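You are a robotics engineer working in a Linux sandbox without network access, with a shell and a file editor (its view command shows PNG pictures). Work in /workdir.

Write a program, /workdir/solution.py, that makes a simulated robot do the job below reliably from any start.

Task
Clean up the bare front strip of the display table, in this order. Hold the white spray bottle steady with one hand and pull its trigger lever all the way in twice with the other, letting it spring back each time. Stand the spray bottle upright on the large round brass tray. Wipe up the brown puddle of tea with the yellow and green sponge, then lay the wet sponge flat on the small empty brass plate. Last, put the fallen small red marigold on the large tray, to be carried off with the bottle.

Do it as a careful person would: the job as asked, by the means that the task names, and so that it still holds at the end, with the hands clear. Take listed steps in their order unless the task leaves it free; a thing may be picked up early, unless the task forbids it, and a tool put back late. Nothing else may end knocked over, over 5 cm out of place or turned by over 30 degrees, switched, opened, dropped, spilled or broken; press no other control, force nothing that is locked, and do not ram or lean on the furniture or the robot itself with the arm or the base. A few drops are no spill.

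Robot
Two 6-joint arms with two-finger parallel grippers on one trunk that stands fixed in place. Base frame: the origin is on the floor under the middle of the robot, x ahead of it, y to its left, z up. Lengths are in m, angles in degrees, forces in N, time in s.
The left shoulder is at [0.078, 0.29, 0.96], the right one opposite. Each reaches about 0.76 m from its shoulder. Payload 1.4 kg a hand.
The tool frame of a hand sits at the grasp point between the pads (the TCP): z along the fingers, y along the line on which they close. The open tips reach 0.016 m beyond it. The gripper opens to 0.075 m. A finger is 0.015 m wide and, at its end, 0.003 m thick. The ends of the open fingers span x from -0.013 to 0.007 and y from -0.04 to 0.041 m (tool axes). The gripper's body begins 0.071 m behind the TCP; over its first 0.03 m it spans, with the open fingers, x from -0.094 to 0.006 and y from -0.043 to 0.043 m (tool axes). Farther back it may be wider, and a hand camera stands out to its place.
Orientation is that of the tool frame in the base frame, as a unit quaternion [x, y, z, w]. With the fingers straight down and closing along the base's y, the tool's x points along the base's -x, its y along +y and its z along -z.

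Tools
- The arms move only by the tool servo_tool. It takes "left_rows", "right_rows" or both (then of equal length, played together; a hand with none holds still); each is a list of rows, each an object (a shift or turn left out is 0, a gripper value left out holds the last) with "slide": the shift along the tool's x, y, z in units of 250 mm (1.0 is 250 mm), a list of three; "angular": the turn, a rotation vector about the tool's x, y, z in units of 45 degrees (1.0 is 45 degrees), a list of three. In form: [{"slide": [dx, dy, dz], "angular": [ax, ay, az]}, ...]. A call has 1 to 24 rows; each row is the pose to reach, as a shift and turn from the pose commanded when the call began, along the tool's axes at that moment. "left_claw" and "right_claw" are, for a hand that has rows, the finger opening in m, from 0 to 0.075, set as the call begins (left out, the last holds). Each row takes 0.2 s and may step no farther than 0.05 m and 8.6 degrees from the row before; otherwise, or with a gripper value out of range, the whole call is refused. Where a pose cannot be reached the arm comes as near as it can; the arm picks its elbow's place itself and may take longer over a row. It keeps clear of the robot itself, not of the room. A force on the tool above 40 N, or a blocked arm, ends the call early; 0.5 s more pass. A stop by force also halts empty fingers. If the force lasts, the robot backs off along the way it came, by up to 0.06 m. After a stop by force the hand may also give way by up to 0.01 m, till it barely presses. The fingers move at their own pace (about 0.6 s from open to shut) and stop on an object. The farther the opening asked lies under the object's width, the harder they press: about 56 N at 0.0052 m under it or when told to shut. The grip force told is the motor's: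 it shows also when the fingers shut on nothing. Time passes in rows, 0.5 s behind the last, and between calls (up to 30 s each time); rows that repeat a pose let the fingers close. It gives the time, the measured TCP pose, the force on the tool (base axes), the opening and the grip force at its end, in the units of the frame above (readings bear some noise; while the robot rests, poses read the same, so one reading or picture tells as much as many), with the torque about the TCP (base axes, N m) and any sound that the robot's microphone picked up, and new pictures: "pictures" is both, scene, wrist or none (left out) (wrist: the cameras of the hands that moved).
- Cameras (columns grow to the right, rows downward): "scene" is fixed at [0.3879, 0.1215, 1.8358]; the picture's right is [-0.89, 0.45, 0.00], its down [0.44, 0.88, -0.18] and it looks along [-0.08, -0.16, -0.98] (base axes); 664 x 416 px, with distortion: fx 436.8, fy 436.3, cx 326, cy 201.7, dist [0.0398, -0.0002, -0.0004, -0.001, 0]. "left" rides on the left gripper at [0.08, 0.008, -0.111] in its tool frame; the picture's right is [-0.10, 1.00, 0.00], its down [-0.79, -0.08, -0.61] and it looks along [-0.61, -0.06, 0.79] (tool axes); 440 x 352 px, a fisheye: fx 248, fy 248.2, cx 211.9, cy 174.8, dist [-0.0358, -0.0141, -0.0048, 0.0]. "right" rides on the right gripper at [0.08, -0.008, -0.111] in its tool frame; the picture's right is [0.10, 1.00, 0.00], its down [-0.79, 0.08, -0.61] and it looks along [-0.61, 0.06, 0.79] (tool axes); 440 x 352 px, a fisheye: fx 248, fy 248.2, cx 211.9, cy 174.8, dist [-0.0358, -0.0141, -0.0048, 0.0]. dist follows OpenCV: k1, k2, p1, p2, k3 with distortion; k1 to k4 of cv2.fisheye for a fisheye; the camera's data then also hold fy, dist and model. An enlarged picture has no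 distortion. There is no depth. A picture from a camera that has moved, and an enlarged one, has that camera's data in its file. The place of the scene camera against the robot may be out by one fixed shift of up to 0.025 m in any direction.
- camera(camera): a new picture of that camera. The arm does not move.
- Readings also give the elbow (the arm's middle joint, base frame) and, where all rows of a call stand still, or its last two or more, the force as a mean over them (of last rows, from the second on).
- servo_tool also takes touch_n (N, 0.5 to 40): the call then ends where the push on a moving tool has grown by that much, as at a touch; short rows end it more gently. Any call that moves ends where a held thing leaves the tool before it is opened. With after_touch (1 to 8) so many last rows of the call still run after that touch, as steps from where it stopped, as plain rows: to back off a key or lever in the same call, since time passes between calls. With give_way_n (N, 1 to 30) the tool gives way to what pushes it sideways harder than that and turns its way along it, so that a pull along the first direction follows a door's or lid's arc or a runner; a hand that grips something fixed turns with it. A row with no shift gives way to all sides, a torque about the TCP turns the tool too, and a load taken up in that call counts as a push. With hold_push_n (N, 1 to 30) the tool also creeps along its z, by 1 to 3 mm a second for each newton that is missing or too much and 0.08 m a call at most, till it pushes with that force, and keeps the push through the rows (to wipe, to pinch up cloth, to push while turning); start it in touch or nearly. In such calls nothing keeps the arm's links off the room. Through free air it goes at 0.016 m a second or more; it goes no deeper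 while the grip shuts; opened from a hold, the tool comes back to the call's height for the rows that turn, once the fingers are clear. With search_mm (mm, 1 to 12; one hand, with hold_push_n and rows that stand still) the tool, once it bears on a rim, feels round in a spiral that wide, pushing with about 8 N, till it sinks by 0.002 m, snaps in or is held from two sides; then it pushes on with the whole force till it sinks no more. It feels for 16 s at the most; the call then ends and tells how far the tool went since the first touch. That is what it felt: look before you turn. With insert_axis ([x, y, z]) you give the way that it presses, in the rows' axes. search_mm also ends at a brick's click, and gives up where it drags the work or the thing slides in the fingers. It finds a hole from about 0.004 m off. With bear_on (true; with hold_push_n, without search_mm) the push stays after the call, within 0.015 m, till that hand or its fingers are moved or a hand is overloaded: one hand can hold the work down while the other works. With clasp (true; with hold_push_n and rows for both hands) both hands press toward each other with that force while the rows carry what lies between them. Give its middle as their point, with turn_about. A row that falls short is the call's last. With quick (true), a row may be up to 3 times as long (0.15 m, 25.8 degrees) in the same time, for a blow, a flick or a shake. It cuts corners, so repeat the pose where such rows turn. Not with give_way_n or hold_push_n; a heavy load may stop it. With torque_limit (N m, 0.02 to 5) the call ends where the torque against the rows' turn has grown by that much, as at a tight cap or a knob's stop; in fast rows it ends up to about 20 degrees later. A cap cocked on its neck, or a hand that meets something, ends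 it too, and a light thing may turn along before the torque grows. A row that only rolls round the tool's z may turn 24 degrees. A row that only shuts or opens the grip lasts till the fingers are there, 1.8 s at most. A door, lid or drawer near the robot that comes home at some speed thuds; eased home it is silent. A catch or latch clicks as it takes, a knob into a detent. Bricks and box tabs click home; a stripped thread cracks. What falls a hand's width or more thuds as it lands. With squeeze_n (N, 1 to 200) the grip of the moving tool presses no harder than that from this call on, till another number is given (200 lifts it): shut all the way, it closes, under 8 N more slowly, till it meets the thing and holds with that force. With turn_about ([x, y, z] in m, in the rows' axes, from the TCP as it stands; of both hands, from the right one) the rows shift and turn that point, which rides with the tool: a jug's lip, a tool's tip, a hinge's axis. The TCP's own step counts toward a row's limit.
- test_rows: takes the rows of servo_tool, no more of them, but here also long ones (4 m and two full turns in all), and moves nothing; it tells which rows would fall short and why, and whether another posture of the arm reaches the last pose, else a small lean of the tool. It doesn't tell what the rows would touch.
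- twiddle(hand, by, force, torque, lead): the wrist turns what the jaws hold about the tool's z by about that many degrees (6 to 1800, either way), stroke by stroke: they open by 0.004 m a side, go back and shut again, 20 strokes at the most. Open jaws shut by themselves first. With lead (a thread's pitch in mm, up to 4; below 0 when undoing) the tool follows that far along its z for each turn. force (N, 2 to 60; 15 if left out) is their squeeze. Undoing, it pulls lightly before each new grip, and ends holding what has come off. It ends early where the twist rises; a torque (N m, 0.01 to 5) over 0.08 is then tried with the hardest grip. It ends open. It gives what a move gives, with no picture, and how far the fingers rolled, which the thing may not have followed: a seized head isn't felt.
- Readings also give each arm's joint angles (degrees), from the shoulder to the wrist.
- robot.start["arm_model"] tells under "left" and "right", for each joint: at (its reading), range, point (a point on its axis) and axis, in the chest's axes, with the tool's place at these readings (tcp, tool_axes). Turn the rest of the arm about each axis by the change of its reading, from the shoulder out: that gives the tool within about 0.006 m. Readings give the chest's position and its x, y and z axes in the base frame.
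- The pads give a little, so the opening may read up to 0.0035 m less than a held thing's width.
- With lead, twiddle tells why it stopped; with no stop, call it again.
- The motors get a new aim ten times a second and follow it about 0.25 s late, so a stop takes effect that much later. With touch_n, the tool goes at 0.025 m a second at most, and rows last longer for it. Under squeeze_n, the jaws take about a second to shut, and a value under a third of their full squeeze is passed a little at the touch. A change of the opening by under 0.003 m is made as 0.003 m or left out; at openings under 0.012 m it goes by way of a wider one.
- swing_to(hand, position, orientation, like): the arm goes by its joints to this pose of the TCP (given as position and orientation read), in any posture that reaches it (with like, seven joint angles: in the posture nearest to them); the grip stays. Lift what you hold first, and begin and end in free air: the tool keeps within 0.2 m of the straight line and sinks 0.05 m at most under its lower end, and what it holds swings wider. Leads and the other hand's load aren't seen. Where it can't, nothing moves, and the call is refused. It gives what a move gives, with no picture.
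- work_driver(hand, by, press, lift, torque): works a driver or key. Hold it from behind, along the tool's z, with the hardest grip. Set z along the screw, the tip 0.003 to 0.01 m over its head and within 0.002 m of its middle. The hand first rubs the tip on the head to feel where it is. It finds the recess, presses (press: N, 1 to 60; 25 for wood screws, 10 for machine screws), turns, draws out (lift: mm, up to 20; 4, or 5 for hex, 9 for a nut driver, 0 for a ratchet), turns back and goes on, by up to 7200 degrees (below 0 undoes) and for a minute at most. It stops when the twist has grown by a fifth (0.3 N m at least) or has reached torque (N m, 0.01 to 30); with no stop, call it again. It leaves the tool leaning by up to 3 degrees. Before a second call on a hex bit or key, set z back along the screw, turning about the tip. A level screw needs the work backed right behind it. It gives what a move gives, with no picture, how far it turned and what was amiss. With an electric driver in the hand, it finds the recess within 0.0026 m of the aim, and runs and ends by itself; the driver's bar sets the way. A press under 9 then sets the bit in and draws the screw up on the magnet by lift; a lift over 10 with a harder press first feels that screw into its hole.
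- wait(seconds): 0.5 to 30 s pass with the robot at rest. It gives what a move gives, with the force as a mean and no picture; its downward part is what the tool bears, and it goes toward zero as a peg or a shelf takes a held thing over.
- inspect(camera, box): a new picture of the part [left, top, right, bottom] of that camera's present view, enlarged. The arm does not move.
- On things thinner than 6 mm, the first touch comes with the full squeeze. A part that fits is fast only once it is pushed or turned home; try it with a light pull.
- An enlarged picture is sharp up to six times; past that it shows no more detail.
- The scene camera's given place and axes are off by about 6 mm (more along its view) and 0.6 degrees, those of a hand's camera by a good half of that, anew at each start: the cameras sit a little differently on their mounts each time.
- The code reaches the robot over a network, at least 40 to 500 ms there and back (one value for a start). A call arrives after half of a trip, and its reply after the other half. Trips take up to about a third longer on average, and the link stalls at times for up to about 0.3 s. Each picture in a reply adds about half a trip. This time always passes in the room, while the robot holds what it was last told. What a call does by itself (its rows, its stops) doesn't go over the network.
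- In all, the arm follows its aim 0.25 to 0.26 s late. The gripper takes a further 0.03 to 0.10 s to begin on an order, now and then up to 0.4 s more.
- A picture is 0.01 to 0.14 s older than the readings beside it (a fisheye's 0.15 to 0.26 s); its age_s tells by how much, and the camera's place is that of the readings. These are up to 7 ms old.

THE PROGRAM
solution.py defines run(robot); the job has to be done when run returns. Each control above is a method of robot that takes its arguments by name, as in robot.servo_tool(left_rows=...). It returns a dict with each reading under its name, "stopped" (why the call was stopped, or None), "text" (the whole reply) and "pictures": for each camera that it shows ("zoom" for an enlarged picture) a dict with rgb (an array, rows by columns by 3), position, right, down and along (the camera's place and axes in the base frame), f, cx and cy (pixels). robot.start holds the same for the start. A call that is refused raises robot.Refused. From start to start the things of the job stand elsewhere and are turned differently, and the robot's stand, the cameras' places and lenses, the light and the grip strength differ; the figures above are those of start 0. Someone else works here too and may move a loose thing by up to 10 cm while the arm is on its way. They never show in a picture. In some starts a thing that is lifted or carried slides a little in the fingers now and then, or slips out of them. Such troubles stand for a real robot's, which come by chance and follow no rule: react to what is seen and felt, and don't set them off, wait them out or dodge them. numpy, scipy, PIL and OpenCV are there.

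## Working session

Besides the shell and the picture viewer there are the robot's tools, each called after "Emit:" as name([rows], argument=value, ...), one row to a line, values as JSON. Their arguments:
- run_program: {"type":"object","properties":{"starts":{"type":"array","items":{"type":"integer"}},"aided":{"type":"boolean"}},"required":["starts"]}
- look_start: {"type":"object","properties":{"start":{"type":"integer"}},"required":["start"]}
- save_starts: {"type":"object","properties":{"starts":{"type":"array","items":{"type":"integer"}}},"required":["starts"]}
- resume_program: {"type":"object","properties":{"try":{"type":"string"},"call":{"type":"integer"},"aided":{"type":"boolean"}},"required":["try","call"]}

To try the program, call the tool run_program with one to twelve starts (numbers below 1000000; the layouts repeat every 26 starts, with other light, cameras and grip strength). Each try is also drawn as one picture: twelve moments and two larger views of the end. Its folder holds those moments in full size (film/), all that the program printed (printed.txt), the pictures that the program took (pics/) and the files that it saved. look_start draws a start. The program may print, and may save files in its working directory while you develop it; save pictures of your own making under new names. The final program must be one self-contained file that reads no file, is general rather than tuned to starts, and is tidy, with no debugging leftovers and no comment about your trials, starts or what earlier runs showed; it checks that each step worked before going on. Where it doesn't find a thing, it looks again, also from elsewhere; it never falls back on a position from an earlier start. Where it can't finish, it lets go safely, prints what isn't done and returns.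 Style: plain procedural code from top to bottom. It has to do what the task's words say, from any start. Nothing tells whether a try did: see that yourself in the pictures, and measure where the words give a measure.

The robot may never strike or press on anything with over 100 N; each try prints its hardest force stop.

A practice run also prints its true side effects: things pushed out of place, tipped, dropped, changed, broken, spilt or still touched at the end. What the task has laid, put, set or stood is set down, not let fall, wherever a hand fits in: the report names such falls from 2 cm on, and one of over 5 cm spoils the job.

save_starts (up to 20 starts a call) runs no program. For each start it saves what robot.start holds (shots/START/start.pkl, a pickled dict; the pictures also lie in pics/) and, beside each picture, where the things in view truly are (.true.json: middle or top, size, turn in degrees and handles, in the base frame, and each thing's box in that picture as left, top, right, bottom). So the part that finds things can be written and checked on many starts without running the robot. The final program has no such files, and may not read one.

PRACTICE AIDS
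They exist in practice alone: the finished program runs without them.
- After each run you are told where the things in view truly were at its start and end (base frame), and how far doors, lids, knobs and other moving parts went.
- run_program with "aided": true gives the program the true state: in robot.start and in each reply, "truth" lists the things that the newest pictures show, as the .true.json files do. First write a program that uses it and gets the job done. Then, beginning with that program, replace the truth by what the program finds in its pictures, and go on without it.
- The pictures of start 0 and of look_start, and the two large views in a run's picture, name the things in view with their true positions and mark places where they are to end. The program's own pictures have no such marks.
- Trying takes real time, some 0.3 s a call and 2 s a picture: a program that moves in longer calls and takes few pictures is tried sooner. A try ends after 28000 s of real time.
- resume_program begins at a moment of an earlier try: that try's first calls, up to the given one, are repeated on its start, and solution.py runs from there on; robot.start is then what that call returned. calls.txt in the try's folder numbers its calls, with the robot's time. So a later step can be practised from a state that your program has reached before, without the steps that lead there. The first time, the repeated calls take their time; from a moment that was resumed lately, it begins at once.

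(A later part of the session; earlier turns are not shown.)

View /workdir/dev/m0.png

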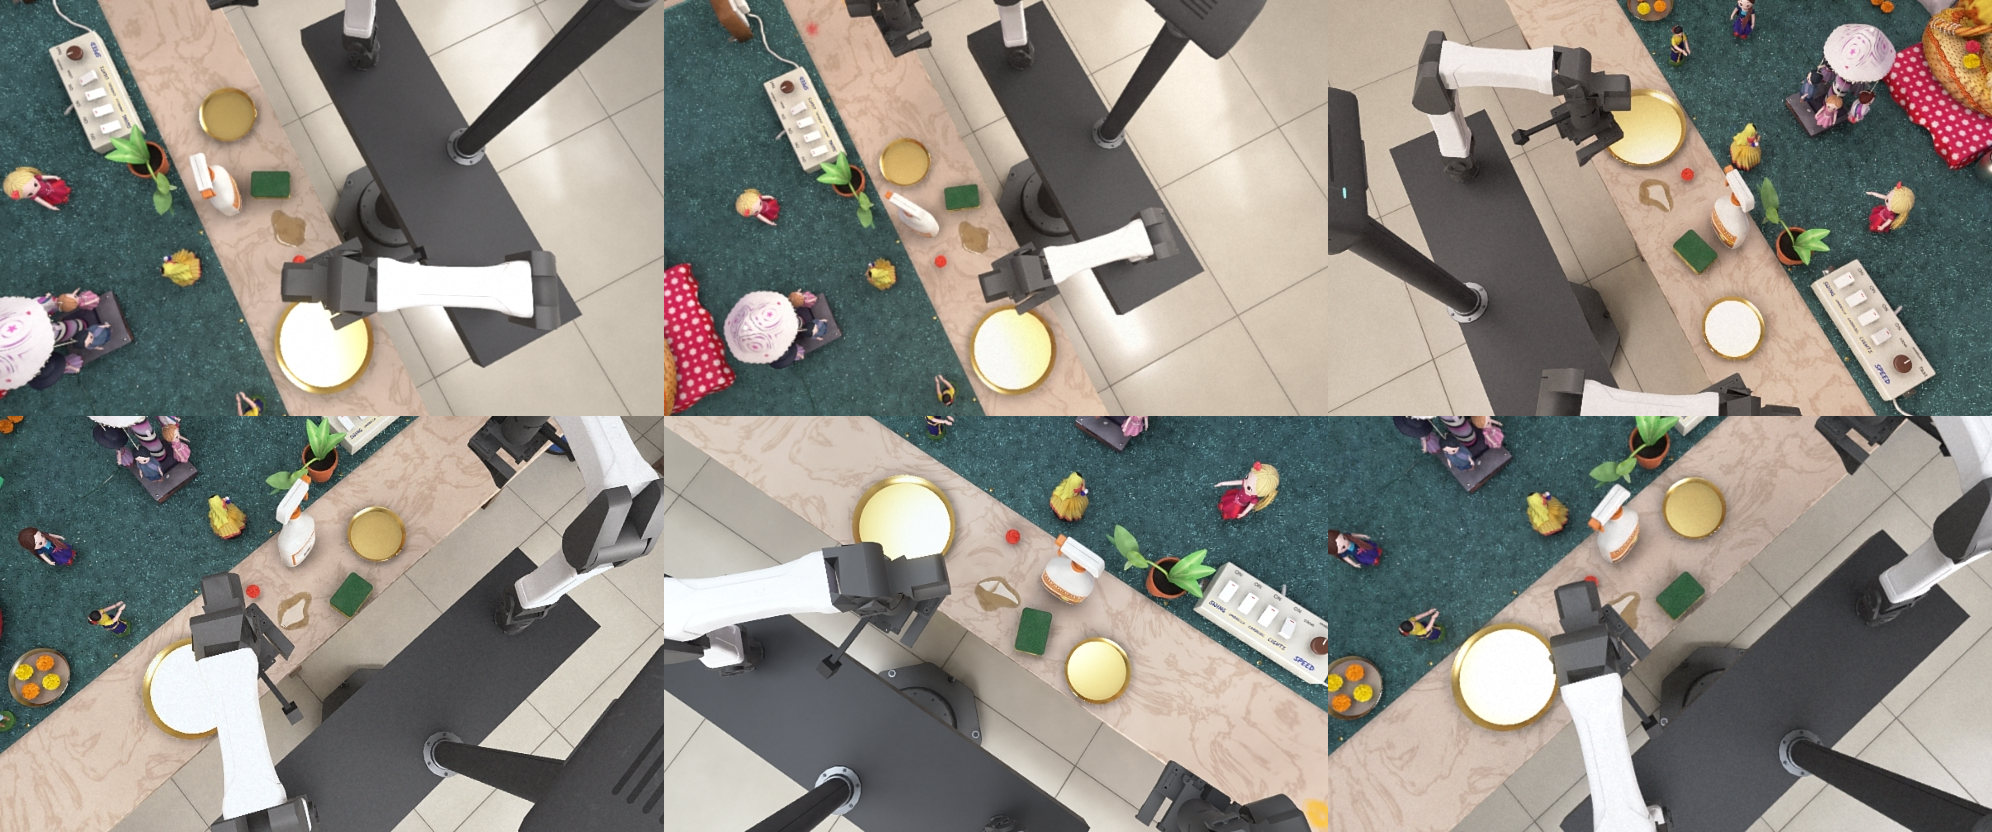

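View /workdir/dev/m1.png

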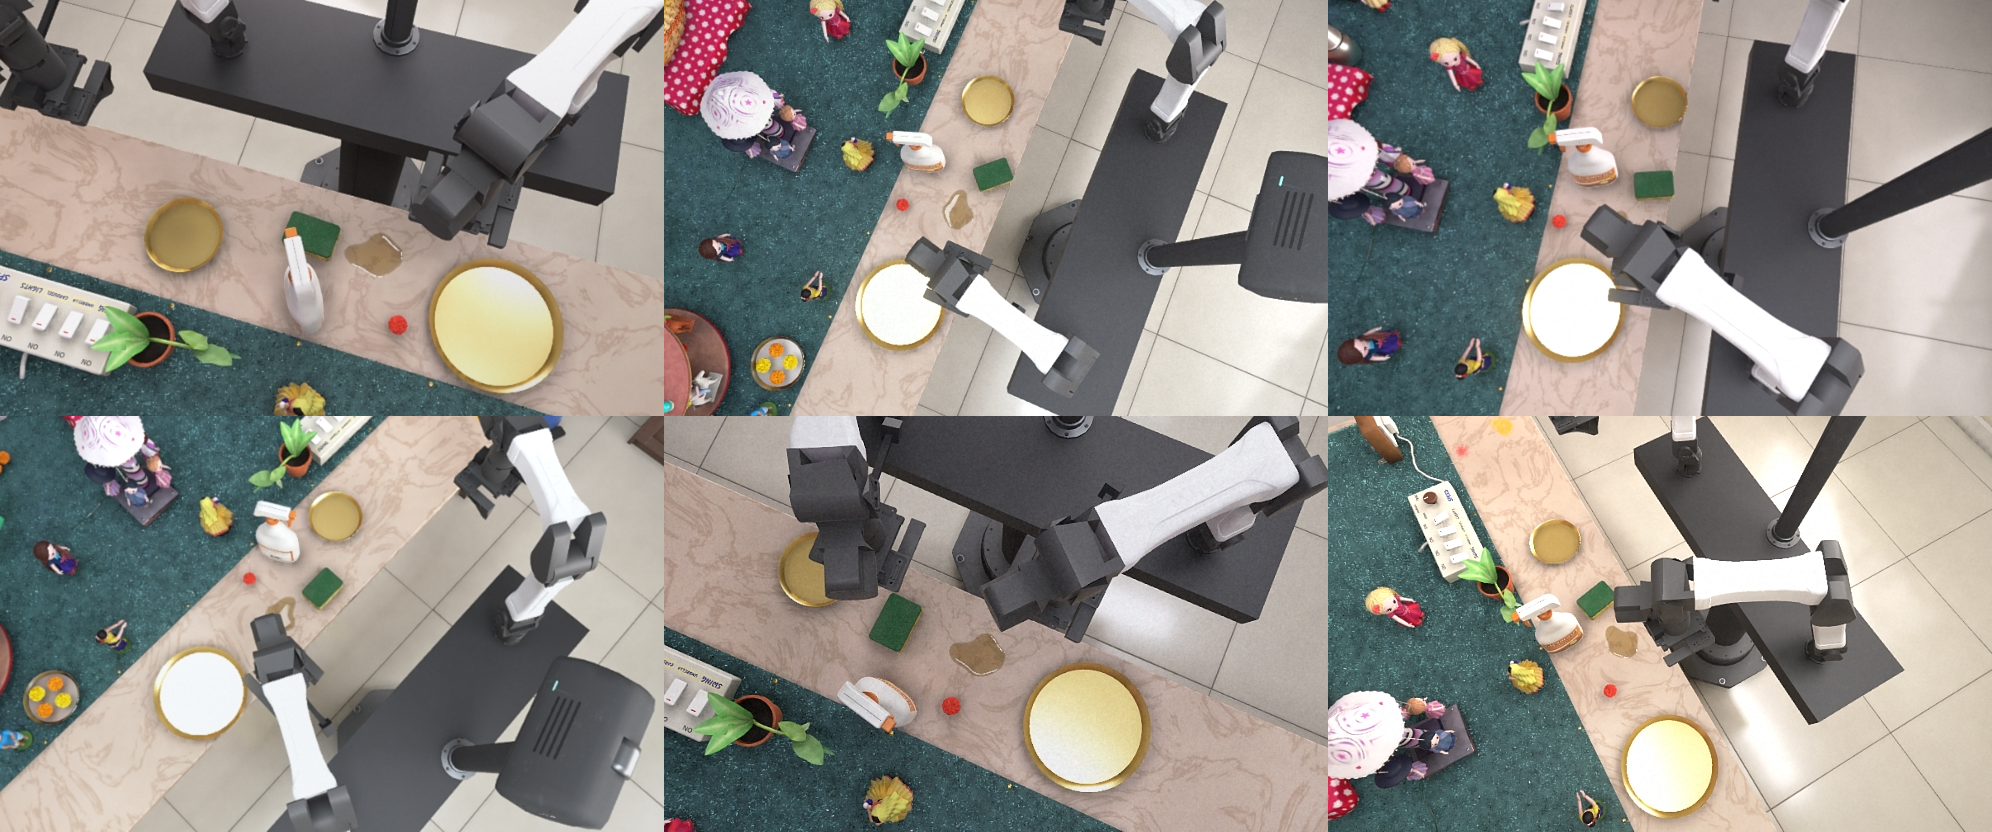

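```bash
cd /workdir; python3 - <<'E'
from PIL import Image
W=Image.new('RGB',(440*4,352*2))
for i,s in enumerate([0,6,7,17]):
    W.paste(Image.open(f'/workdir/shots/{s}/pics/000_left.png'),(i*440,0))
    W.paste(Image.open(f'/workdir/shots/{s}/pics/000_right.png'),(i*440,352))
W.save(f'/workdir/dev/w.png')
E
```

```text
(no output)
```

View /workdir/dev/w.png

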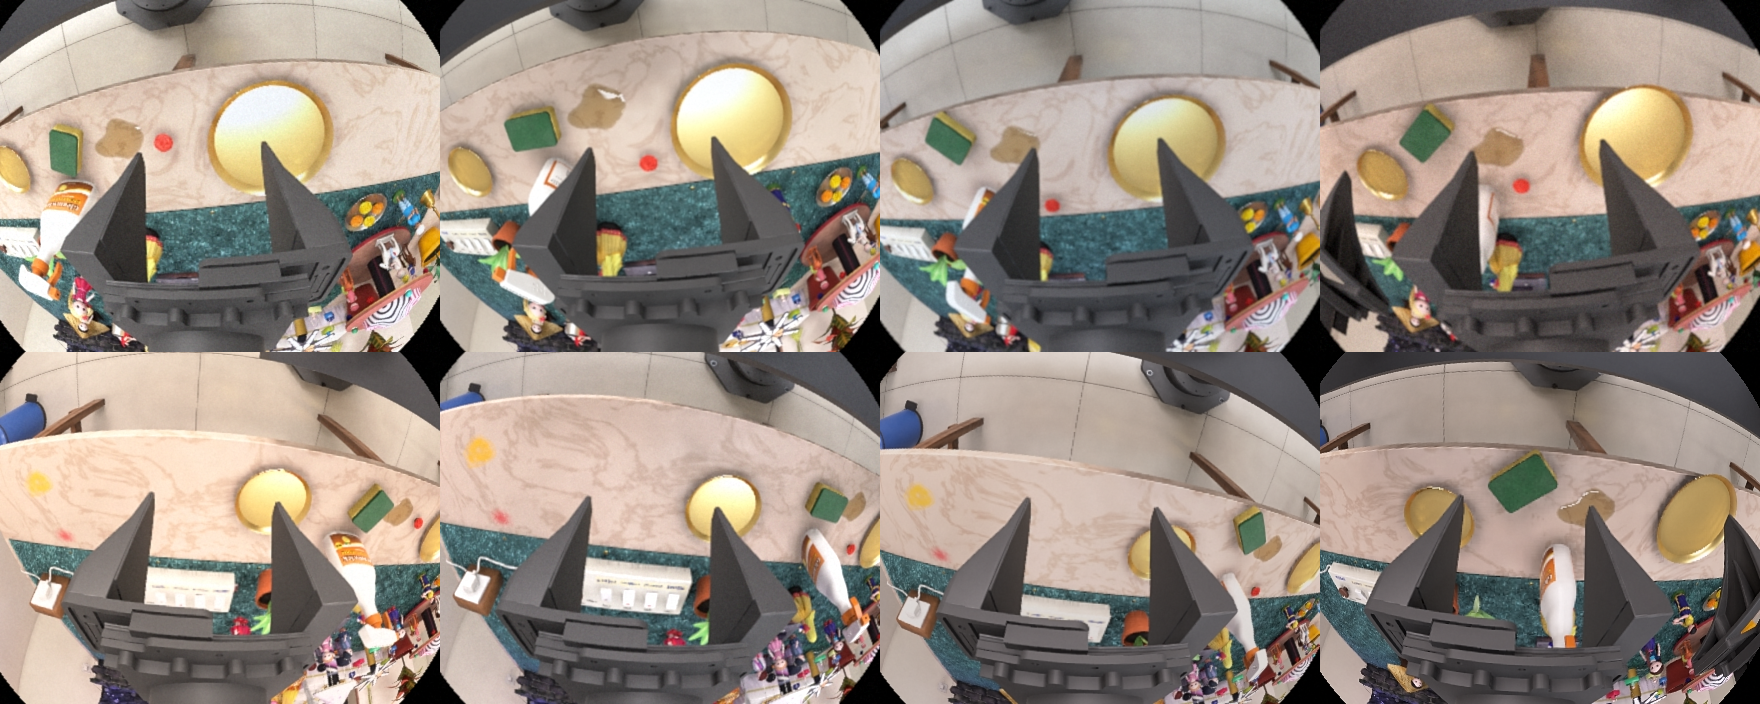

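```bash
cd /workdir; cat > dev/kin.py <<'E'
import numpy as np, pickle
from scipy.spatial.transform import Rotation as Rot
from scipy.optimize import least_squares
S=pickle.load(open('/workdir/shots/0/start.pkl','rb'))
AM=S['arm_model']; CH=np.array([0,0,0.96])
IDX=[0,1,3,4,5,6]
def rod(a,t):
    K=np.array([[0,-a[2],a[1]],[a[2],0,-a[0]],[-a[1],a[0],0]]);return np.eye(3)+np.sin(t)*K+(1-np.cos(t))*K@K
def fk(hand,q,full=False,AM=AM):
    m=AM[hand]; R=np.eye(3); t=np.zeros(3); pts=[];axs=[]
    for k,i in enumerate(IDX):
        a=np.array(m['axis'][i]);a=a/np.linalg.norm(a);p=np.array(m['point'][i])
        pts.append(R@p+t+CH);axs.append(R@a)
        r=rod(a,np.radians(q[k]-m['at'][i]))
        t=t+R@(p-r@p);R=R@r
    P=R@np.array(m['tcp'])+t+CH; M=R@np.array(m['tool_axes']).T
    return (P,M,np.array(pts),np.array(axs)) if full else (P,M)
def lim(hand): return np.array([AM[hand]['range'][i] for i in IDX]).T
def ik(hand,P,M,q0=None,n=60):
    lo,hi=lim(hand)
    q=np.array([AM[hand]['at'][i] for i in IDX]) if q0 is None else np.array(q0,float)
    for it in range(n):
        p,m,pts,axs=fk(hand,q,True)
        e=np.r_[P-p,0.2*Rot.from_matrix(M@m.T).as_rotvec()]
        if np.linalg.norm(e)<2e-4:break
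        J=np.vstack([np.cross(axs,p-pts).T,0.2*axs.T])
        d=np.degrees(J.T@np.linalg.solve(J@J.T+1e-4*np.eye(6),e))
        d*=min(1,20/np.abs(d).max())
        q=np.clip(q+d,lo,hi)
    return q,np.linalg.norm(e[:3]),np.degrees(np.linalg.norm(e[3:])/0.2)
def pose(az,pitch,roll=0):
    """fingers point to azimuth az, pitch below horizontal (90 = down); roll 0: camera under/near side"""
    a,p=np.radians([az,pitch])
    z=np.array([np.cos(a)*np.cos(p),np.sin(a)*np.cos(p),-np.sin(p)]);y=np.array([-np.sin(a),np.cos(a),0]);x=np.cross(y,z)
    return np.c_[x,y,z]@rod(np.array([0,0,1.]),np.radians(roll))
if __name__=='__main__':
    np.set_printoptions(precision=4,suppress=True,linewidth=200)
    for h in ('left','right'):
        for q in ([0,0,90,0,90,0],[0,0,90,88,90,0]):
            P,M,pts,axs=fk(h,q,True);print(h,q,P,'\n',M,'\n',pts,'\n',axs)
    for pitch in (90,75,60,45,30,15,0):
      print('pitch',pitch)
      for z in (0.76,0.85,0.9,0.97,1.01,1.1):
        ok=[]
        for r in np.arange(0.1,0.85,0.02):
            q,e,a=ik('left',np.array([0.06+r,0.3,z]),pose(0,pitch),[0,20,80,0,90,0])
            if e<0.002 and a<1: ok.append(r)
        print('  z',z,(round(min(ok),2),round(max(ok),2)) if ok else None)
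E
python3 dev/kin.py
```

```text
left [0, 0, 90, 0, 90, 0] [0.5654 0.3    1.24  ] 
 [[ 0.0002 -0.0001  1.0001]
 [ 0.      1.0001  0.0001]
 [-1.      0.0001  0.0001]] 
 [[0.06   0.3    0.9191]
 [0.08   0.3    0.96  ]
 [0.08   0.3    1.224 ]
 [0.325  0.3    1.2841]
 [0.3991 0.3    1.3235]
 [0.4343 0.3    1.284 ]] 
 [[ 0.      0.     -1.    ]
 [-0.      1.      0.    ]
 [-0.      1.      0.    ]
 [-0.      1.     -0.    ]
 [-0.0002 -0.      1.    ]
 [-1.     -0.0001 -0.0001]]
left [0, 0, 90, 88, 90, 0] [0.2894 0.3    1.0423] 
 [[-0.9994  0.0001  0.035 ]
 [ 0.      1.0001  0.0001]
 [-0.0351  0.0001 -0.9994]] 
 [[0.06   0.3    0.9191]
 [0.08   0.3    0.96  ]
 [0.08   0.3    1.224 ]
 [0.325  0.3    1.2841]
 [0.367  0.3    1.2115]
 [0.3288 0.3    1.1748]] 
 [[ 0.      0.     -1.    ]
 [-0.      1.      0.    ]
 [-0.      1.      0.    ]
 [-0.      1.     -0.    ]
 [ 0.9994  0.      0.0351]
 [-0.035  -0.0001  0.9994]]
right [0, 0, 90, 0, 90, 0] [ 0.5653 -0.3001  1.24  ] 
 [[-0.0001  0.0002  1.    ]
 [-0.0001  1.     -0.0002]
 [-1.     -0.     -0.0001]] 
 [[ 0.06   -0.3     0.9191]
 [ 0.08   -0.3     0.96  ]
 [ 0.08   -0.2999  1.224 ]
 [ 0.325  -0.3     1.284 ]
 [ 0.399  -0.3001  1.3235]
 [ 0.4343 -0.3     1.284 ]] 
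 [[ 0.      0.      1.    ]
 [ 0.0001  1.      0.    ]
 [ 0.0001  1.     -0.    ]
 [ 0.0001  1.      0.    ]
 [-0.0002  0.     -1.    ]
 [ 1.     -0.0002 -0.0001]]
right [0, 0, 90, 88, 90, 0] [ 0.2894 -0.3     1.0423] 
 [[-0.9994  0.0001  0.0348]
 [ 0.      1.     -0.0001]
 [-0.0348 -0.0001 -0.9994]] 
 [[ 0.06   -0.3     0.9191]
 [ 0.08   -0.3     0.96  ]
 [ 0.08   -0.2999  1.224 ]
 [ 0.325  -0.3     1.284 ]
 [ 0.3671 -0.3001  1.2114]
 [ 0.3288 -0.3     1.1748]] 
 [[ 0.      0.      1.    ]
 [ 0.0001  1.      0.    ]
 [ 0.0001  1.     -0.    ]
 [ 0.0001  1.      0.    ]
 [-0.9994  0.0001 -0.0347]
 [ 0.0348 -0.0001 -0.9994]]
pitch 90
  z 0.76 (np.float64(0.1), np.float64(0.48))
  z 0.85 (np.float64(0.1), np.float64(0.46))
  z 0.9 (np.float64(0.1), np.float64(0.44))
  z 0.97 (np.float64(0.1), np.float64(0.38))
  z 1.01 (np.float64(0.12), np.float64(0.32))
  z 1.1 None
pitch 75
  z 0.76 (np.float64(0.12), np.float64(0.54))
  z 0.85 (np.float64(0.1), np.float64(0.54))
  z 0.9 (np.float64(0.1), np.float64(0.52))
  z 0.97 (np.float64(0.1), np.float64(0.48))
  z 1.01 (np.float64(0.1), np.float64(0.44))
  z 1.1 None
pitch 60
  z 0.76 (np.float64(0.2), np.float64(0.62))
  z 0.85 (np.float64(0.1), np.float64(0.6))
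  z 0.9 (np.float64(0.1), np.float64(0.58))
  z 0.97 (np.float64(0.1), np.float64(0.56))
  z 1.01 (np.float64(0.1), np.float64(0.54))
  z 1.1 (np.float64(0.12), np.float64(0.46))
pitch 45
  z 0.76 (np.float64(0.26), np.float64(0.66))
  z 0.85 (np.float64(0.14), np.float64(0.66))
  z 0.9 (np.float64(0.12), np.float64(0.66))
  z 0.97 (np.float64(0.1), np.float64(0.62))
  z 1.01 (np.float64(0.1), np.float64(0.6))
  z 1.1 (np.float64(0.1), np.float64(0.54))
pitch 30
  z 0.76 (np.float64(0.32), np.float64(0.72))
  z 0.85 (np.float64(0.28), np.float64(0.72))
  z 0.9 (np.float64(0.18), np.float64(0.7))
  z 0.97 (np.float64(0.14), np.float64(0.68))
  z 1.01 (np.float64(0.1), np.float64(0.68))
  z 1.1 (np.float64(0.1), np.float64(0.62))
pitch 15
  z 0.76 (np.float64(0.46), np.float64(0.74))
  z 0.85 (np.float64(0.34), np.float64(0.74))
  z 0.9 (np.float64(0.32), np.float64(0.74))
  z 0.97 (np.float64(0.22), np.float64(0.74))
  z 1.01 (np.float64(0.2), np.float64(0.72))
  z 1.1 (np.float64(0.1), np.float64(0.68))
pitch 0
  z 0.76 (np.float64(0.58), np.float64(0.74))
  z 0.85 (np.float64(0.54), np.float64(0.76))
  z 0.9 (np.float64(0.48), np.float64(0.76))
  z 0.97 (np.float64(0.34), np.float64(0.76))
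  z 1.01 (np.float64(0.24), np.float64(0.76))
  z 1.1 (np.float64(0.18), np.float64(0.74))
```

```bash
cd /workdir; cat > dev/base.py <<'E'
import numpy as np, pickle, time
from scipy.spatial.transform import Rotation as Rot
np.set_printoptions(precision=4,suppress=True,linewidth=200)
def pose(az,pitch,roll=0):
    a,p=np.radians([az,pitch])
    z=np.array([np.cos(a)*np.cos(p),np.sin(a)*np.cos(p),-np.sin(p)]);y=np.array([-np.sin(a),np.cos(a),0]);x=np.cross(y,z)
    return np.c_[x,y,z]@Rot.from_euler('z',roll,degrees=True).as_matrix()
G={}
LOG=[]
def meas(h):
    r=G['last'];return np.array(r[h+'_position']),Rot.from_quat(r[h+'_orientation']).as_matrix()
def init(robot):
    G['robot']=robot;G['last']=dict(robot.start)
    for h in('left','right'):G[h]=meas(h)
def keep(r):
    G['last'].update(r);LOG.append(r);return r
def rows_to(h,P,R,step=0.03,ang=7.5,hold=0):
    p,M=G[h];d=M.T@(np.array(P)-p);rv=Rot.from_matrix(M.T@R).as_rotvec(degrees=True)
    n=int(max(1,np.ceil(np.linalg.norm(d)/step),np.ceil(np.linalg.norm(rv)/ang)))
    n=min(n,24-hold)
    f=list(np.arange(1,n+1)/n)+[1]*hold
    return [{'slide':(d*t/0.25).tolist(),'angular':(rv*t/45).tolist()} for t in f]
def move(h,P,R=None,step=0.03,ang=7.5,hold=0,claw=None,**k):
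    R=G[h][1] if R is None else R
    k[h+'_rows']=rows_to(h,P,R,step,ang,hold)
    if claw is not None:k[h+'_claw']=claw
    r=keep(G['robot'].servo_tool(**k))
    G[h]=(np.array(P,float),R)
    p,M=meas(h)
    print(h,'t',r['time_s'],'cmd',np.array(P),'err',p-P,Rot.from_matrix(M@R.T).as_rotvec(degrees=True).round(1),'F',r[h+'_contact_force'],'gap',r[h+'_finger_gap'],r[h+'_grip_force'],'q',r[h+'_joint angles'],r['stopped'])
    return r
def dump():
    pickle.dump(LOG,open('log.pkl','wb'))
E
cat > dev/e1.py <<'E'
def run(robot):
    init(robot)
    T={t['name']:t for t in robot.start['truth']} if isinstance(robot.start['truth'],list) else robot.start['truth']
    print(robot.start['truth'])
    r=keep(robot.inspect(camera='scene',box=[165,130,275,240]))
    print(r['text']);print({k:(v if k!='rgb' else v.shape) for k,v in r['pictures']['zoom'].items()})
    r=move('left',[0.3,0.35,1.02],pose(0,80))
    print(r['text'])
    r=move('right',[0.33,-0.3,1.05],pose(0,45))
    for z in (1.03,0.97,0.9):
        r=move('right',[0.40,-0.17,z],pose(8,38),pictures='wrist')
        r=keep(robot.inspect(camera='right',box=[120,60,320,260]))
    print(r['text']);print({k:(v if k!='rgb' else v.shape) for k,v in r['pictures']['zoom'].items()})
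    r=move('right',[0.40,-0.17,1.0],pose(8,38))
    r=move('right',[0.35,-0.3,1.0],pose(0,38))
    r=move('left',[0.35,0.15,1.0],pose(-40,40))
    r=move('left',[0.44,-0.03,1.0],pose(-65,38),pictures='wrist')
    r=keep(robot.inspect(camera='left',box=[120,60,320,260]))
    r=keep(robot.camera(camera='scene'))
    dump()
E
cat dev/base.py dev/e1.py > solution.py
```

```text
(no output)
```

Emit:
run_program(starts=[0], aided=true)

```text
start 0: the program ran to its end; ended at 22 s after 15 calls; force stops 0; side effects: sponge was laid on the spill, not wiped over it; picture: runs/004_start0/film.png
truly, at the start (base frame, m): spray bottle middle [0.498, -0.168, 0.885], turned -98.0 degrees; spray bottle trigger middle [0.503, -0.131, 0.975], turned to -0.0 degrees (shut 0.0, open 20.0); large brass tray middle [0.441, 0.246, 0.76], turned 166.0 degrees; sponge middle [0.392, -0.143, 0.766]; empty brass plate middle [0.41, -0.361, 0.758], turned -59.0 degrees; red marigold middle [0.413, 0.058, 0.762], turned -113.0 degrees; clay dancer figurine middle [0.641, 0.287, 0.823], turned 2.0 degrees; yellow sari doll middle [0.655, -0.049, 0.841], turned 90.0 degrees
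truly, at the end (base frame, m): spray bottle middle [0.498, -0.168, 0.885], turned -98.0 degrees; spray bottle trigger middle [0.503, -0.131, 0.975], turned to -0.0 degrees (shut 0.0, open 20.0); large brass tray middle [0.441, 0.246, 0.76], turned 166.0 degrees; sponge middle [0.392, -0.143, 0.766]; empty brass plate middle [0.41, -0.361, 0.758], turned -59.0 degrees; red marigold middle [0.413, 0.058, 0.762], turned -113.0 degrees; yellow sari doll middle [0.655, -0.049, 0.841], turned 90.0 degrees; small potted plant middle [0.636, -0.264, 0.825], turned -90.0 degrees; swing switch middle [0.674, -0.435, 0.802], turned to -0.0 degrees (shut 0.0, open 24.0); clay dancer figurine middle [0.641, 0.287, 0.823], turned 2.0 degrees; umbrella switch middle [0.674, -0.482, 0.802], turned to -0.0 degrees (shut 0.0, open 24.0); blue-frocked doll rider middle [0.856, 0.009, 0.868], turned to -0.0 degrees (shut -70.0, open 70.0); rose-frocked doll rider middle [0.856, -0.072, 0.868], turned to -0.0 degrees (shut -70.0, open 70.0)
truly, parts that move: spray bottle trigger turns from 0 (shut) to 20 (open) degrees: -0 at the start, -0 to -0 on the way, -0 at the end; swing switch turns from 0 (shut) to 24 (open) degrees: -0 at the start, -0 to -0 on the way, -0 at the end; umbrella switch turns from 0 (shut) to 24 (open) degrees: -0 at the start, -0 to -0 on the way, -0 at the end; canopy tassel turns from -60 (shut) to 60 (open) degrees: 0 at the start, 0 to 0 on the way, 0 at the end; canopy tassel turns from -60 (shut) to 60 (open) degrees: 0 at the start, 0 to 0 on the way, 0 at the end; blue-frocked doll rider turns from -70 (shut) to 70 (open) degrees: -0 at the start, -0 to -0 on the way, -0 at the end; rose-frocked doll rider turns from -70 (shut) to 70 (open) degrees: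 -0 at the start, -0 to -0 on the way, -0 at the end
 F [1.6, -0.4, 1.0] gap 0.075 0.0 q [-11.0, -4.7, 0.0, 99.2, 75.9, 88.6, -10.7] None
time_s: 2.8
left_position: [0.2995, 0.3506, 1.0193]
left_orientation: [-0.001, 0.996, 0.004, 0.085]
left_contact_force: [1.6, -0.4, 1.0]
left_moment: [0.05, -0.01, 0.07]
left_finger_gap: 0.075
left_grip_force: 0.0
left_joint angles: [-11.0, -4.7, 0.0, 99.2, 75.9, 88.6, -10.7]
left_elbow: [0.059, 0.2998, 1.2229]
right_position: [0.2544, -0.4741, 1.0141]
right_orientation: [0.003, 1.0, -0.006, -0.002]
right_contact_force: [-0.2, -0.4, 0.4]
right_moment: [-0.03, -0.02, -0.03]
right_finger_gap: 0.075
right_grip_force: 0.0
right_joint angles: [-35.8, 5.2, 0.0, 91.5, 83.1, 90.7, -35.4]
right_elbow: [0.096, -0.3261, 1.2232]
left joints allow a turn about the tool's z of: [110.0, -140.0]
chest position: [0.0001, -0.0001, 0.9598]
chest axes: [[1.0, 0.0, 0.0], [0.0, 1.0, 0.0], [0.0, 0.0, 1.0]]
right t 5.0 cmd [ 0.33 -0.3   1.05] err [0.0004 0.0009 0.0001] [0.3 0.2 0.5] F [1.9, -1.6, 2.9] gap 0.075 0.0 q [-0.2, -30.0, 0.0, 119.3, 45.9, 89.4, -0.2] None
right t 7.0 cmd [ 0.4  -0.17  1.03] err [-0.0036 -0.002  -0.0036] [-0.2  0.9  0.2] F [-4.0, -3.8, -3.4] gap 0.075 0.0 q [25.8, -14.7, 0.0, 119.0, 26.0, 103.7, 11.2] None
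right t 9.3 cmd [ 0.4  -0.17  0.97] err [0.0001 0.0007 0.0035] [ 0.2 -0.1  0.2] F [-0.2, 0.7, 1.8] gap 0.075 0.0 q [25.9, -12.9, 0.0, 130.4, 11.7, 103.7, 11.3] None
right t 11.6 cmd [ 0.4  -0.17  0.9 ] err [0.0004 0.0012 0.0042] [ 0.3 -0.2  0. ] F [2.0, 1.6, 2.5] gap 0.075 0.0 q [26.0, -5.8, 0.0, 141.8, -6.9, 103.9, 11.4] None
1.87 times; it has an f, cx and cy of its own
{'position': array([ 0.2658, -0.1963,  0.9087]), 'right': array([-0.1984,  0.9776, -0.0702]), 'down': array([-0.0096,  0.0697,  0.9976]), 'along': array([ 0.9801,  0.1986, -0.0045]), 'f': 464.4, 'cx': 199.2, 'cy': 257.0, 'age_s': 0.181, 'rgb': (440, 440, 3)}
right t 14.1 cmd [ 0.4  -0.17  1.  ] err [-0.0016 -0.0009 -0.0056] [-0.2  0.6  0.1] F [0.6, -0.2, -3.4] gap 0.075 0.1 q [25.9, -13.9, 0.0, 125.9, 17.9, 103.9, 11.2] None
right t 16.0 cmd [ 0.35 -0.3   1.  ] err [0.0022 0.0004 0.0042] [-0.  -1.  -0.5] F [3.8, 1.2, 0.3] gap 0.075 0.1 q [0.4, -33.4, 0.0, 136.4, 24.0, 90.6, 0.4] None
left t 18.6 cmd [0.35 0.15 1.  ] err [0.001  0.0025 0.0016] [0.1 0.3 0.7] F [3.8, -2.0, 2.4] gap 0.075 0.0 q [21.6, -21.3, 0.0, 128.3, 24.6, 76.5, -11.6] None
left t 20.9 cmd [ 0.44 -0.03  1.  ] err [0.0008 0.0027 0.0026] [-0.2 -0.6  0.8] F [-5.7, 4.3, -3.1] gap 0.075 0.1 q [34.9, 17.9, 0.0, 91.2, 22.3, 67.4, -19.2] None
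```

```bash
cd /workdir; ls runs/004_start0 runs/004_start0/pics; head -c 3500 runs/004_start0/printed.txt | tail -c 2200; cat runs/004_start0/calls.txt; cat > dev/mont.py <<'E'
import sys
from PIL import Image
def mont(files,out,cols=4,h=None):
    ims=[Image.open(f).convert('RGB') for f in files]
    if h: ims=[i.resize((int(i.width*h/i.height),h),Image.LANCZOS) for i in ims]
    w=max(i.width for i in ims);hh=max(i.height for i in ims)
    rows=(len(ims)+cols-1)//cols
    W=Image.new('RGB',(w*min(cols,len(ims)),hh*rows))
    for k,i in enumerate(ims):W.paste(i,((k%cols)*w,(k//cols)*hh))
    W.save(out)
if __name__=='__main__':
    mont(sys.argv[3:],'/workdir/dev/v.png',int(sys.argv[1]),int(sys.argv[2]) or None)
E
python3 dev/mont.py 3 0 $(ls runs/004_start0/pics/*.png | grep -v 000_ | grep -v scene)
```

```text
runs/004_start0:
calls.txt
film
film.png
log.pkl
pics
printed.txt
solution.py

runs/004_start0/pics:
000_left.json
000_left.png
000_right.json
000_right.png
000_scene.json
000_scene.png
001_zoom.json
001_zoom.png
005_right.json
005_right.png
006_zoom.json
006_zoom.png
007_right.json
007_right.png
008_zoom.json
008_zoom.png
009_right.json
009_right.png
011_zoom.json
011_zoom.png
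016_left.json
016_left.png
017_zoom.json
017_zoom.png
018_scene.json
018_scene.png
n f, cx and cy of its own
{'position': array([0.3879, 0.1215, 1.8358]), 'right': array([-0.8941,  0.4478,  0.    ]), 'down': array([ 0.4406,  0.8797, -0.1788]), 'along': array([-0.0801, -0.1599, -0.9839]), 'f': 1648.7, 'cx': 729.8, 'cy': 270.4, 'age_s': 0.075, 'rgb': (415, 664, 3)}
left t 2.8 cmd [0.3  0.35 1.02] err [-0.0005  0.0006 -0.0007] [0.4 0.2 0.2] F [1.6, -0.4, 1.0] gap 0.075 0.0 q [-11.0, -4.7, 0.0, 99.2, 75.9, 88.6, -10.7] None
time_s: 2.8
left_position: [0.2995, 0.3506, 1.0193]
left_orientation: [-0.001, 0.996, 0.004, 0.085]
left_contact_force: [1.6, -0.4, 1.0]
left_moment: [0.05, -0.01, 0.07]
left_finger_gap: 0.075
left_grip_force: 0.0
left_joint angles: [-11.0, -4.7, 0.0, 99.2, 75.9, 88.6, -10.7]
left_elbow: [0.059, 0.2998, 1.2229]
right_position: [0.2544, -0.4741, 1.0141]
right_orientation: [0.003, 1.0, -0.006, -0.002]
right_contact_force: [-0.2, -0.4, 0.4]
right_moment: [-0.03, -0.02, -0.03]
right_finger_gap: 0.075
right_grip_force: 0.0
right_joint angles: [-35.8, 5.2, 0.0, 91.5, 83.1, 90.7, -35.4]
right_elbow: [0.096, -0.3261, 1.2232]
left joints allow a turn about the tool's z of: [110.0, -140.0]
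chest position: [0.0001, -0.0001, 0.9598]
chest axes: [[1.0, 0.0, 0.0], [0.0, 1.0, 0.0], [0.0, 0.0, 1.0]]
right t 5.0 cmd [ 0.33 -0.3   1.05] err [0.0004 0.0009 0.0001] [0.3 0.2 0.5] F [1.9, -1.6, 2.9] gap 0.075 0.0 q [-0.2, -30.0, 0.0, 119.3, 45.9, 89.4, -0.2] None
right t 7.0 cmd [ 0.4  -0.17  1.03] err [-0.0036 -0.002  -0.0036] [-0.2  0.9  0.2] F [-4.0, -3.8, -3.4] gap 0.075 0.0 q [25.8, -14.7, 0.0, 119.0, 26.0, 103.7, 11.2] None
right t 9.3 cmd [ 0.4  -0.17  0.97] err [0.0001 0.0007 0.0035] [ 0.2 -0.1  0.2] F [-0.2, 0.7, 1.8] gap 0.075 0.0 q [25.9, -12.9, 0.0, 130.4, 11.7, 103.7, 11.3] None
right t 11.6 cmd [ 0.4  -0.17  0.9 ] err [0.0004 0.0012 0.0042] [ 0.3 -0.2  0. ] F [2.0, 1.6, 2.5] gap 0.075 0.0 q [26.0, -5.8, 0.0, 141.8, -6.9, 103.9, 11.4] None
1.87 times; it has an f, cx and cy of its own
{'position': array([ 0.2658, -0.1963,  0.9087]), 'right': array([-0.1984,  0.9776, -0.0702]), 'down': array([-0.0096,  0.0697,  0.9976]), 'along': array([ 0.9801,  0.1986, -0.0045]), 'f': 464.4, 'cx': 199.2, 'cy': 257.0, 'age_s': 0.181, 'rgb': (440, 440, 31 0.2 s inspect
2 2.8 s servo_tool
3 5.0 s servo_tool
4 7.0 s servo_tool
5 7.6 s inspect
6 9.3 s servo_tool
7 9.9 s inspect
8 11.6 s servo_tool
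9 12.2 s inspect
10 14.1 s servo_tool
11 16.0 s servo_tool
12 18.6 s servo_tool
13 20.9 s servo_tool
14 21.5 s inspect
15 22.1 s camera
```

View /workdir/dev/v.png

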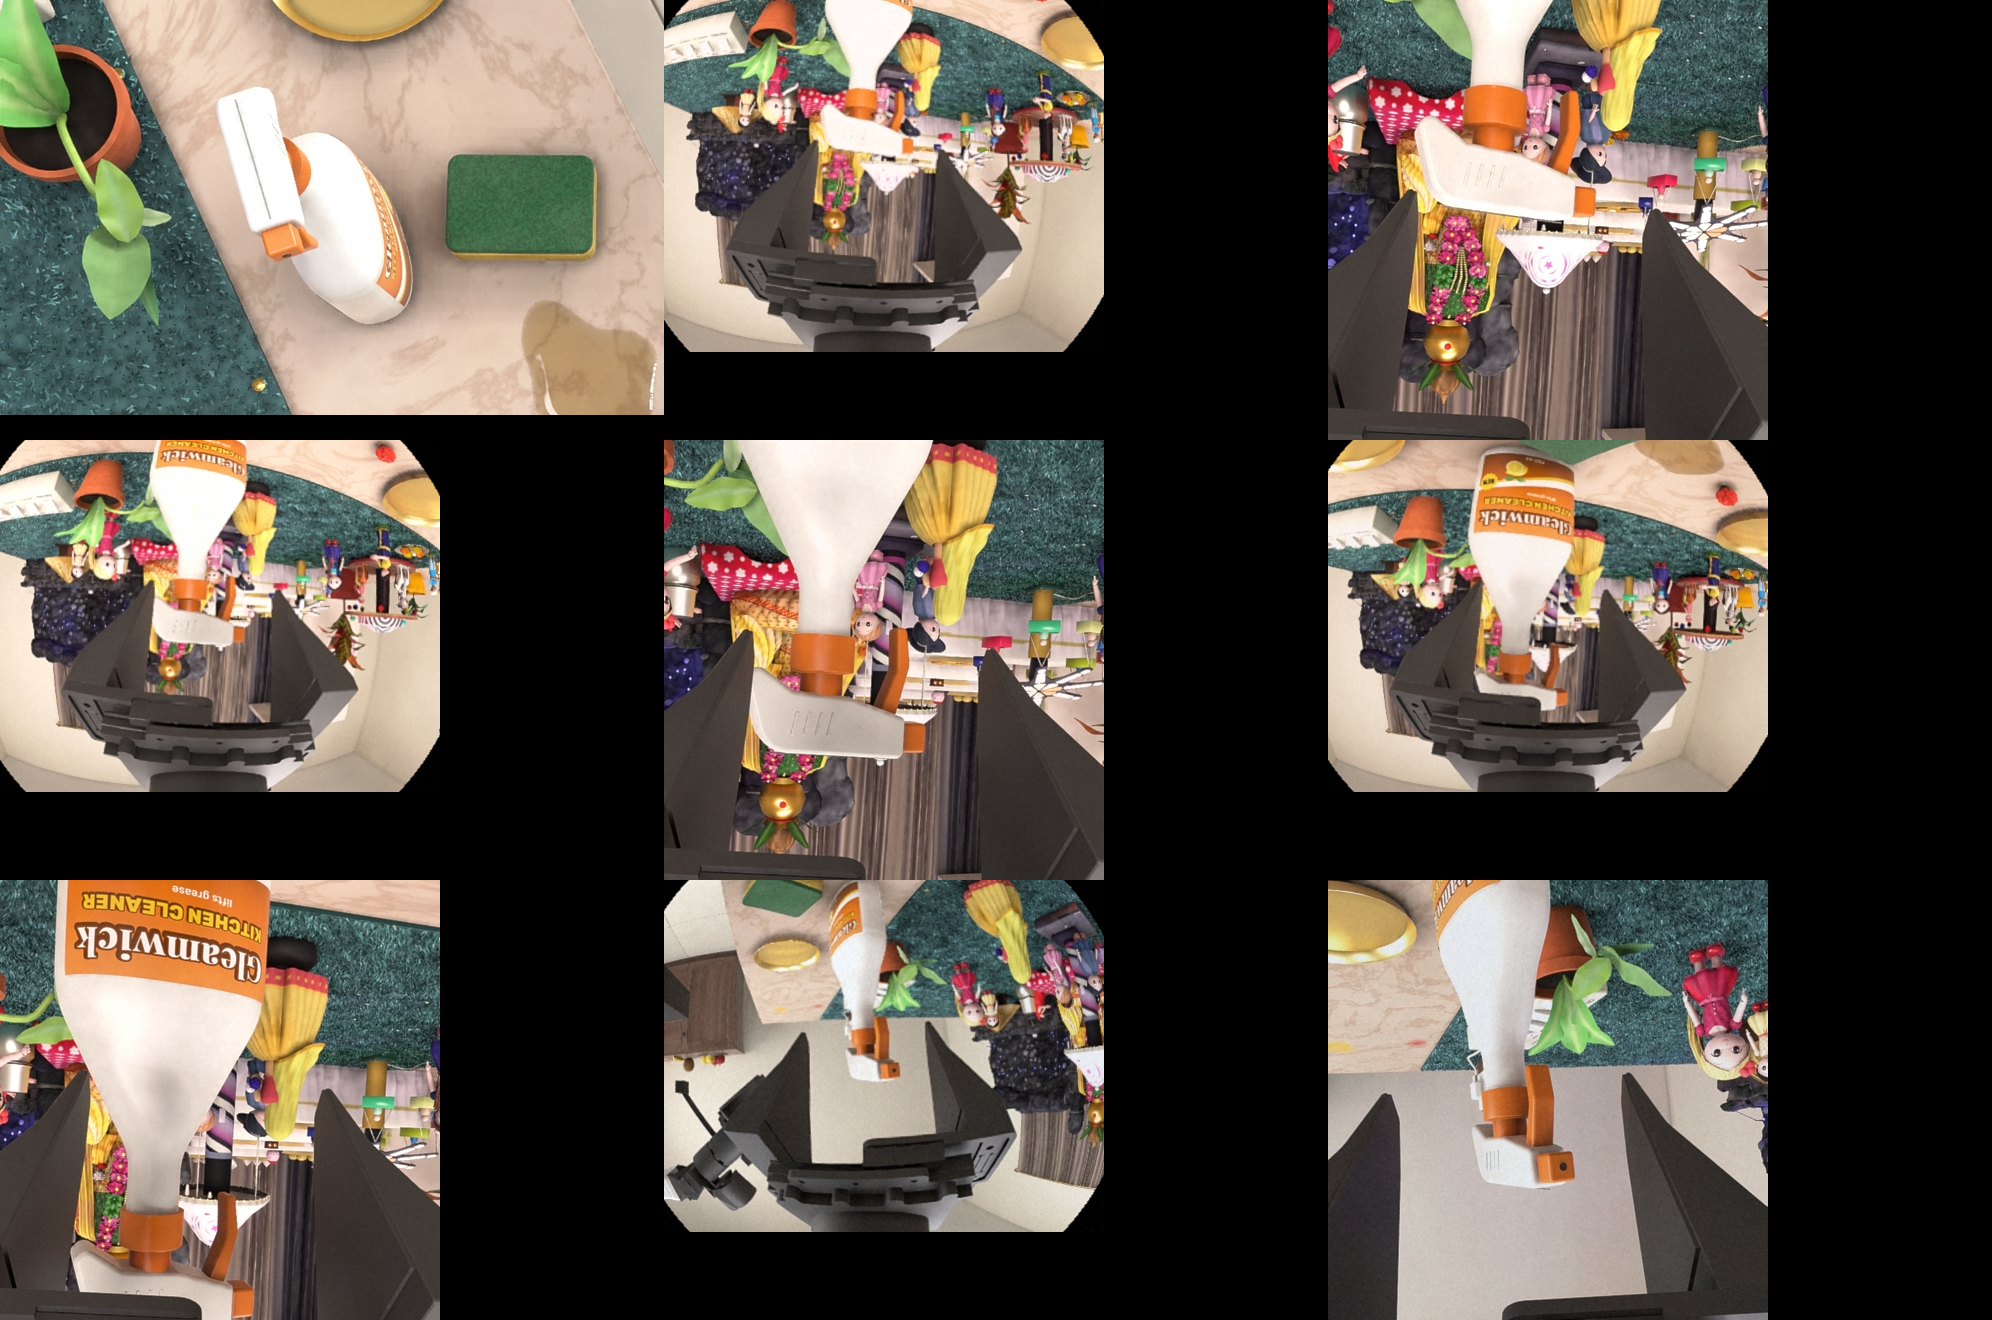

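```bash
cd /workdir; cat > dev/cam.py <<'E'
import numpy as np, json, cv2
from PIL import Image
def load(path):
    d=json.load(open(path.replace('.png','.json')))
    d={k:(np.array(v) if isinstance(v,list) else v) for k,v in d.items()}
    d['rgb']=np.array(Image.open(path).convert('RGB'));return d
def project(c,P):
    P=np.asarray(P,float)-c['position'];x,y,z=P@c['right'],P@c['down'],P@c['along']
    if c.get('model')=='fisheye':
        r=np.hypot(x,y);t=np.arctan2(r,z);k=c['dist'];s=t*(1+k[0]*t**2+k[1]*t**4+k[2]*t**6+k[3]*t**8)/np.maximum(r,1e-9);u,v=x*s,y*s
    else:
        u,v=x/z,y/z
        if 'dist' in c:
            k=c['dist'];r2=u*u+v*v;s=1+k[0]*r2+k[1]*r2**2+k[4]*r2**3
            u,v=u*s+2*k[2]*u*v+k[3]*(r2+2*u*u),v*s+k[2]*(r2+2*v*v)+2*k[3]*u*v
    return np.stack([c['f']*u+c['cx'],c.get('fy',c['f'])*v+c['cy']],-1)
def warp(c,P):
    uv=project(c,P).astype(np.float32);return cv2.remap(c['rgb'],uv[...,0],uv[...,1],cv2.INTER_LINEAR)
E
python3 - <<'E'
import sys;sys.path.insert(0,'dev')
from cam import *
a=np.radians(82);u=np.array([np.cos(a),np.sin(a),0]);c0=np.array([0.498,-0.168,0])
outs=[]
for f in ('006_zoom','008_zoom','011_zoom'):
    c=load(f'runs/004_start0/pics/{f}.png')
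    s=0.00025
    U,Z=np.meshgrid(np.arange(-0.08,0.08,s),np.arange(1.05,0.80,-s))
    P=c0+U[...,None]*u+Z[...,None]*np.array([0,0,1])
    im=warp(c,P).copy()
    for x in np.arange(-0.08,0.081,0.01):
        cv2.line(im,(int((x+0.08)/s),0),(int((x+0.08)/s),im.shape[0]),(0,255,255) if abs(x)>1e-4 else (255,0,0),1);cv2.putText(im,f'{x*100:.0f}',(int((x+0.08)/s)+2,12),0,0.4,(0,0,255),1)
    for z in np.arange(0.8,1.05,0.01):
        cv2.line(im,(0,int((1.05-z)/s)),(im.shape[1],int((1.05-z)/s)),(0,255,255),1);cv2.putText(im,f'{z:.2f}',(2,int((1.05-z)/s)-2),0,0.4,(0,0,255),1)
    outs.append(im)
Image.fromarray(np.hstack(outs)).save('dev/v.png')
E
```

```text
(no output)
```

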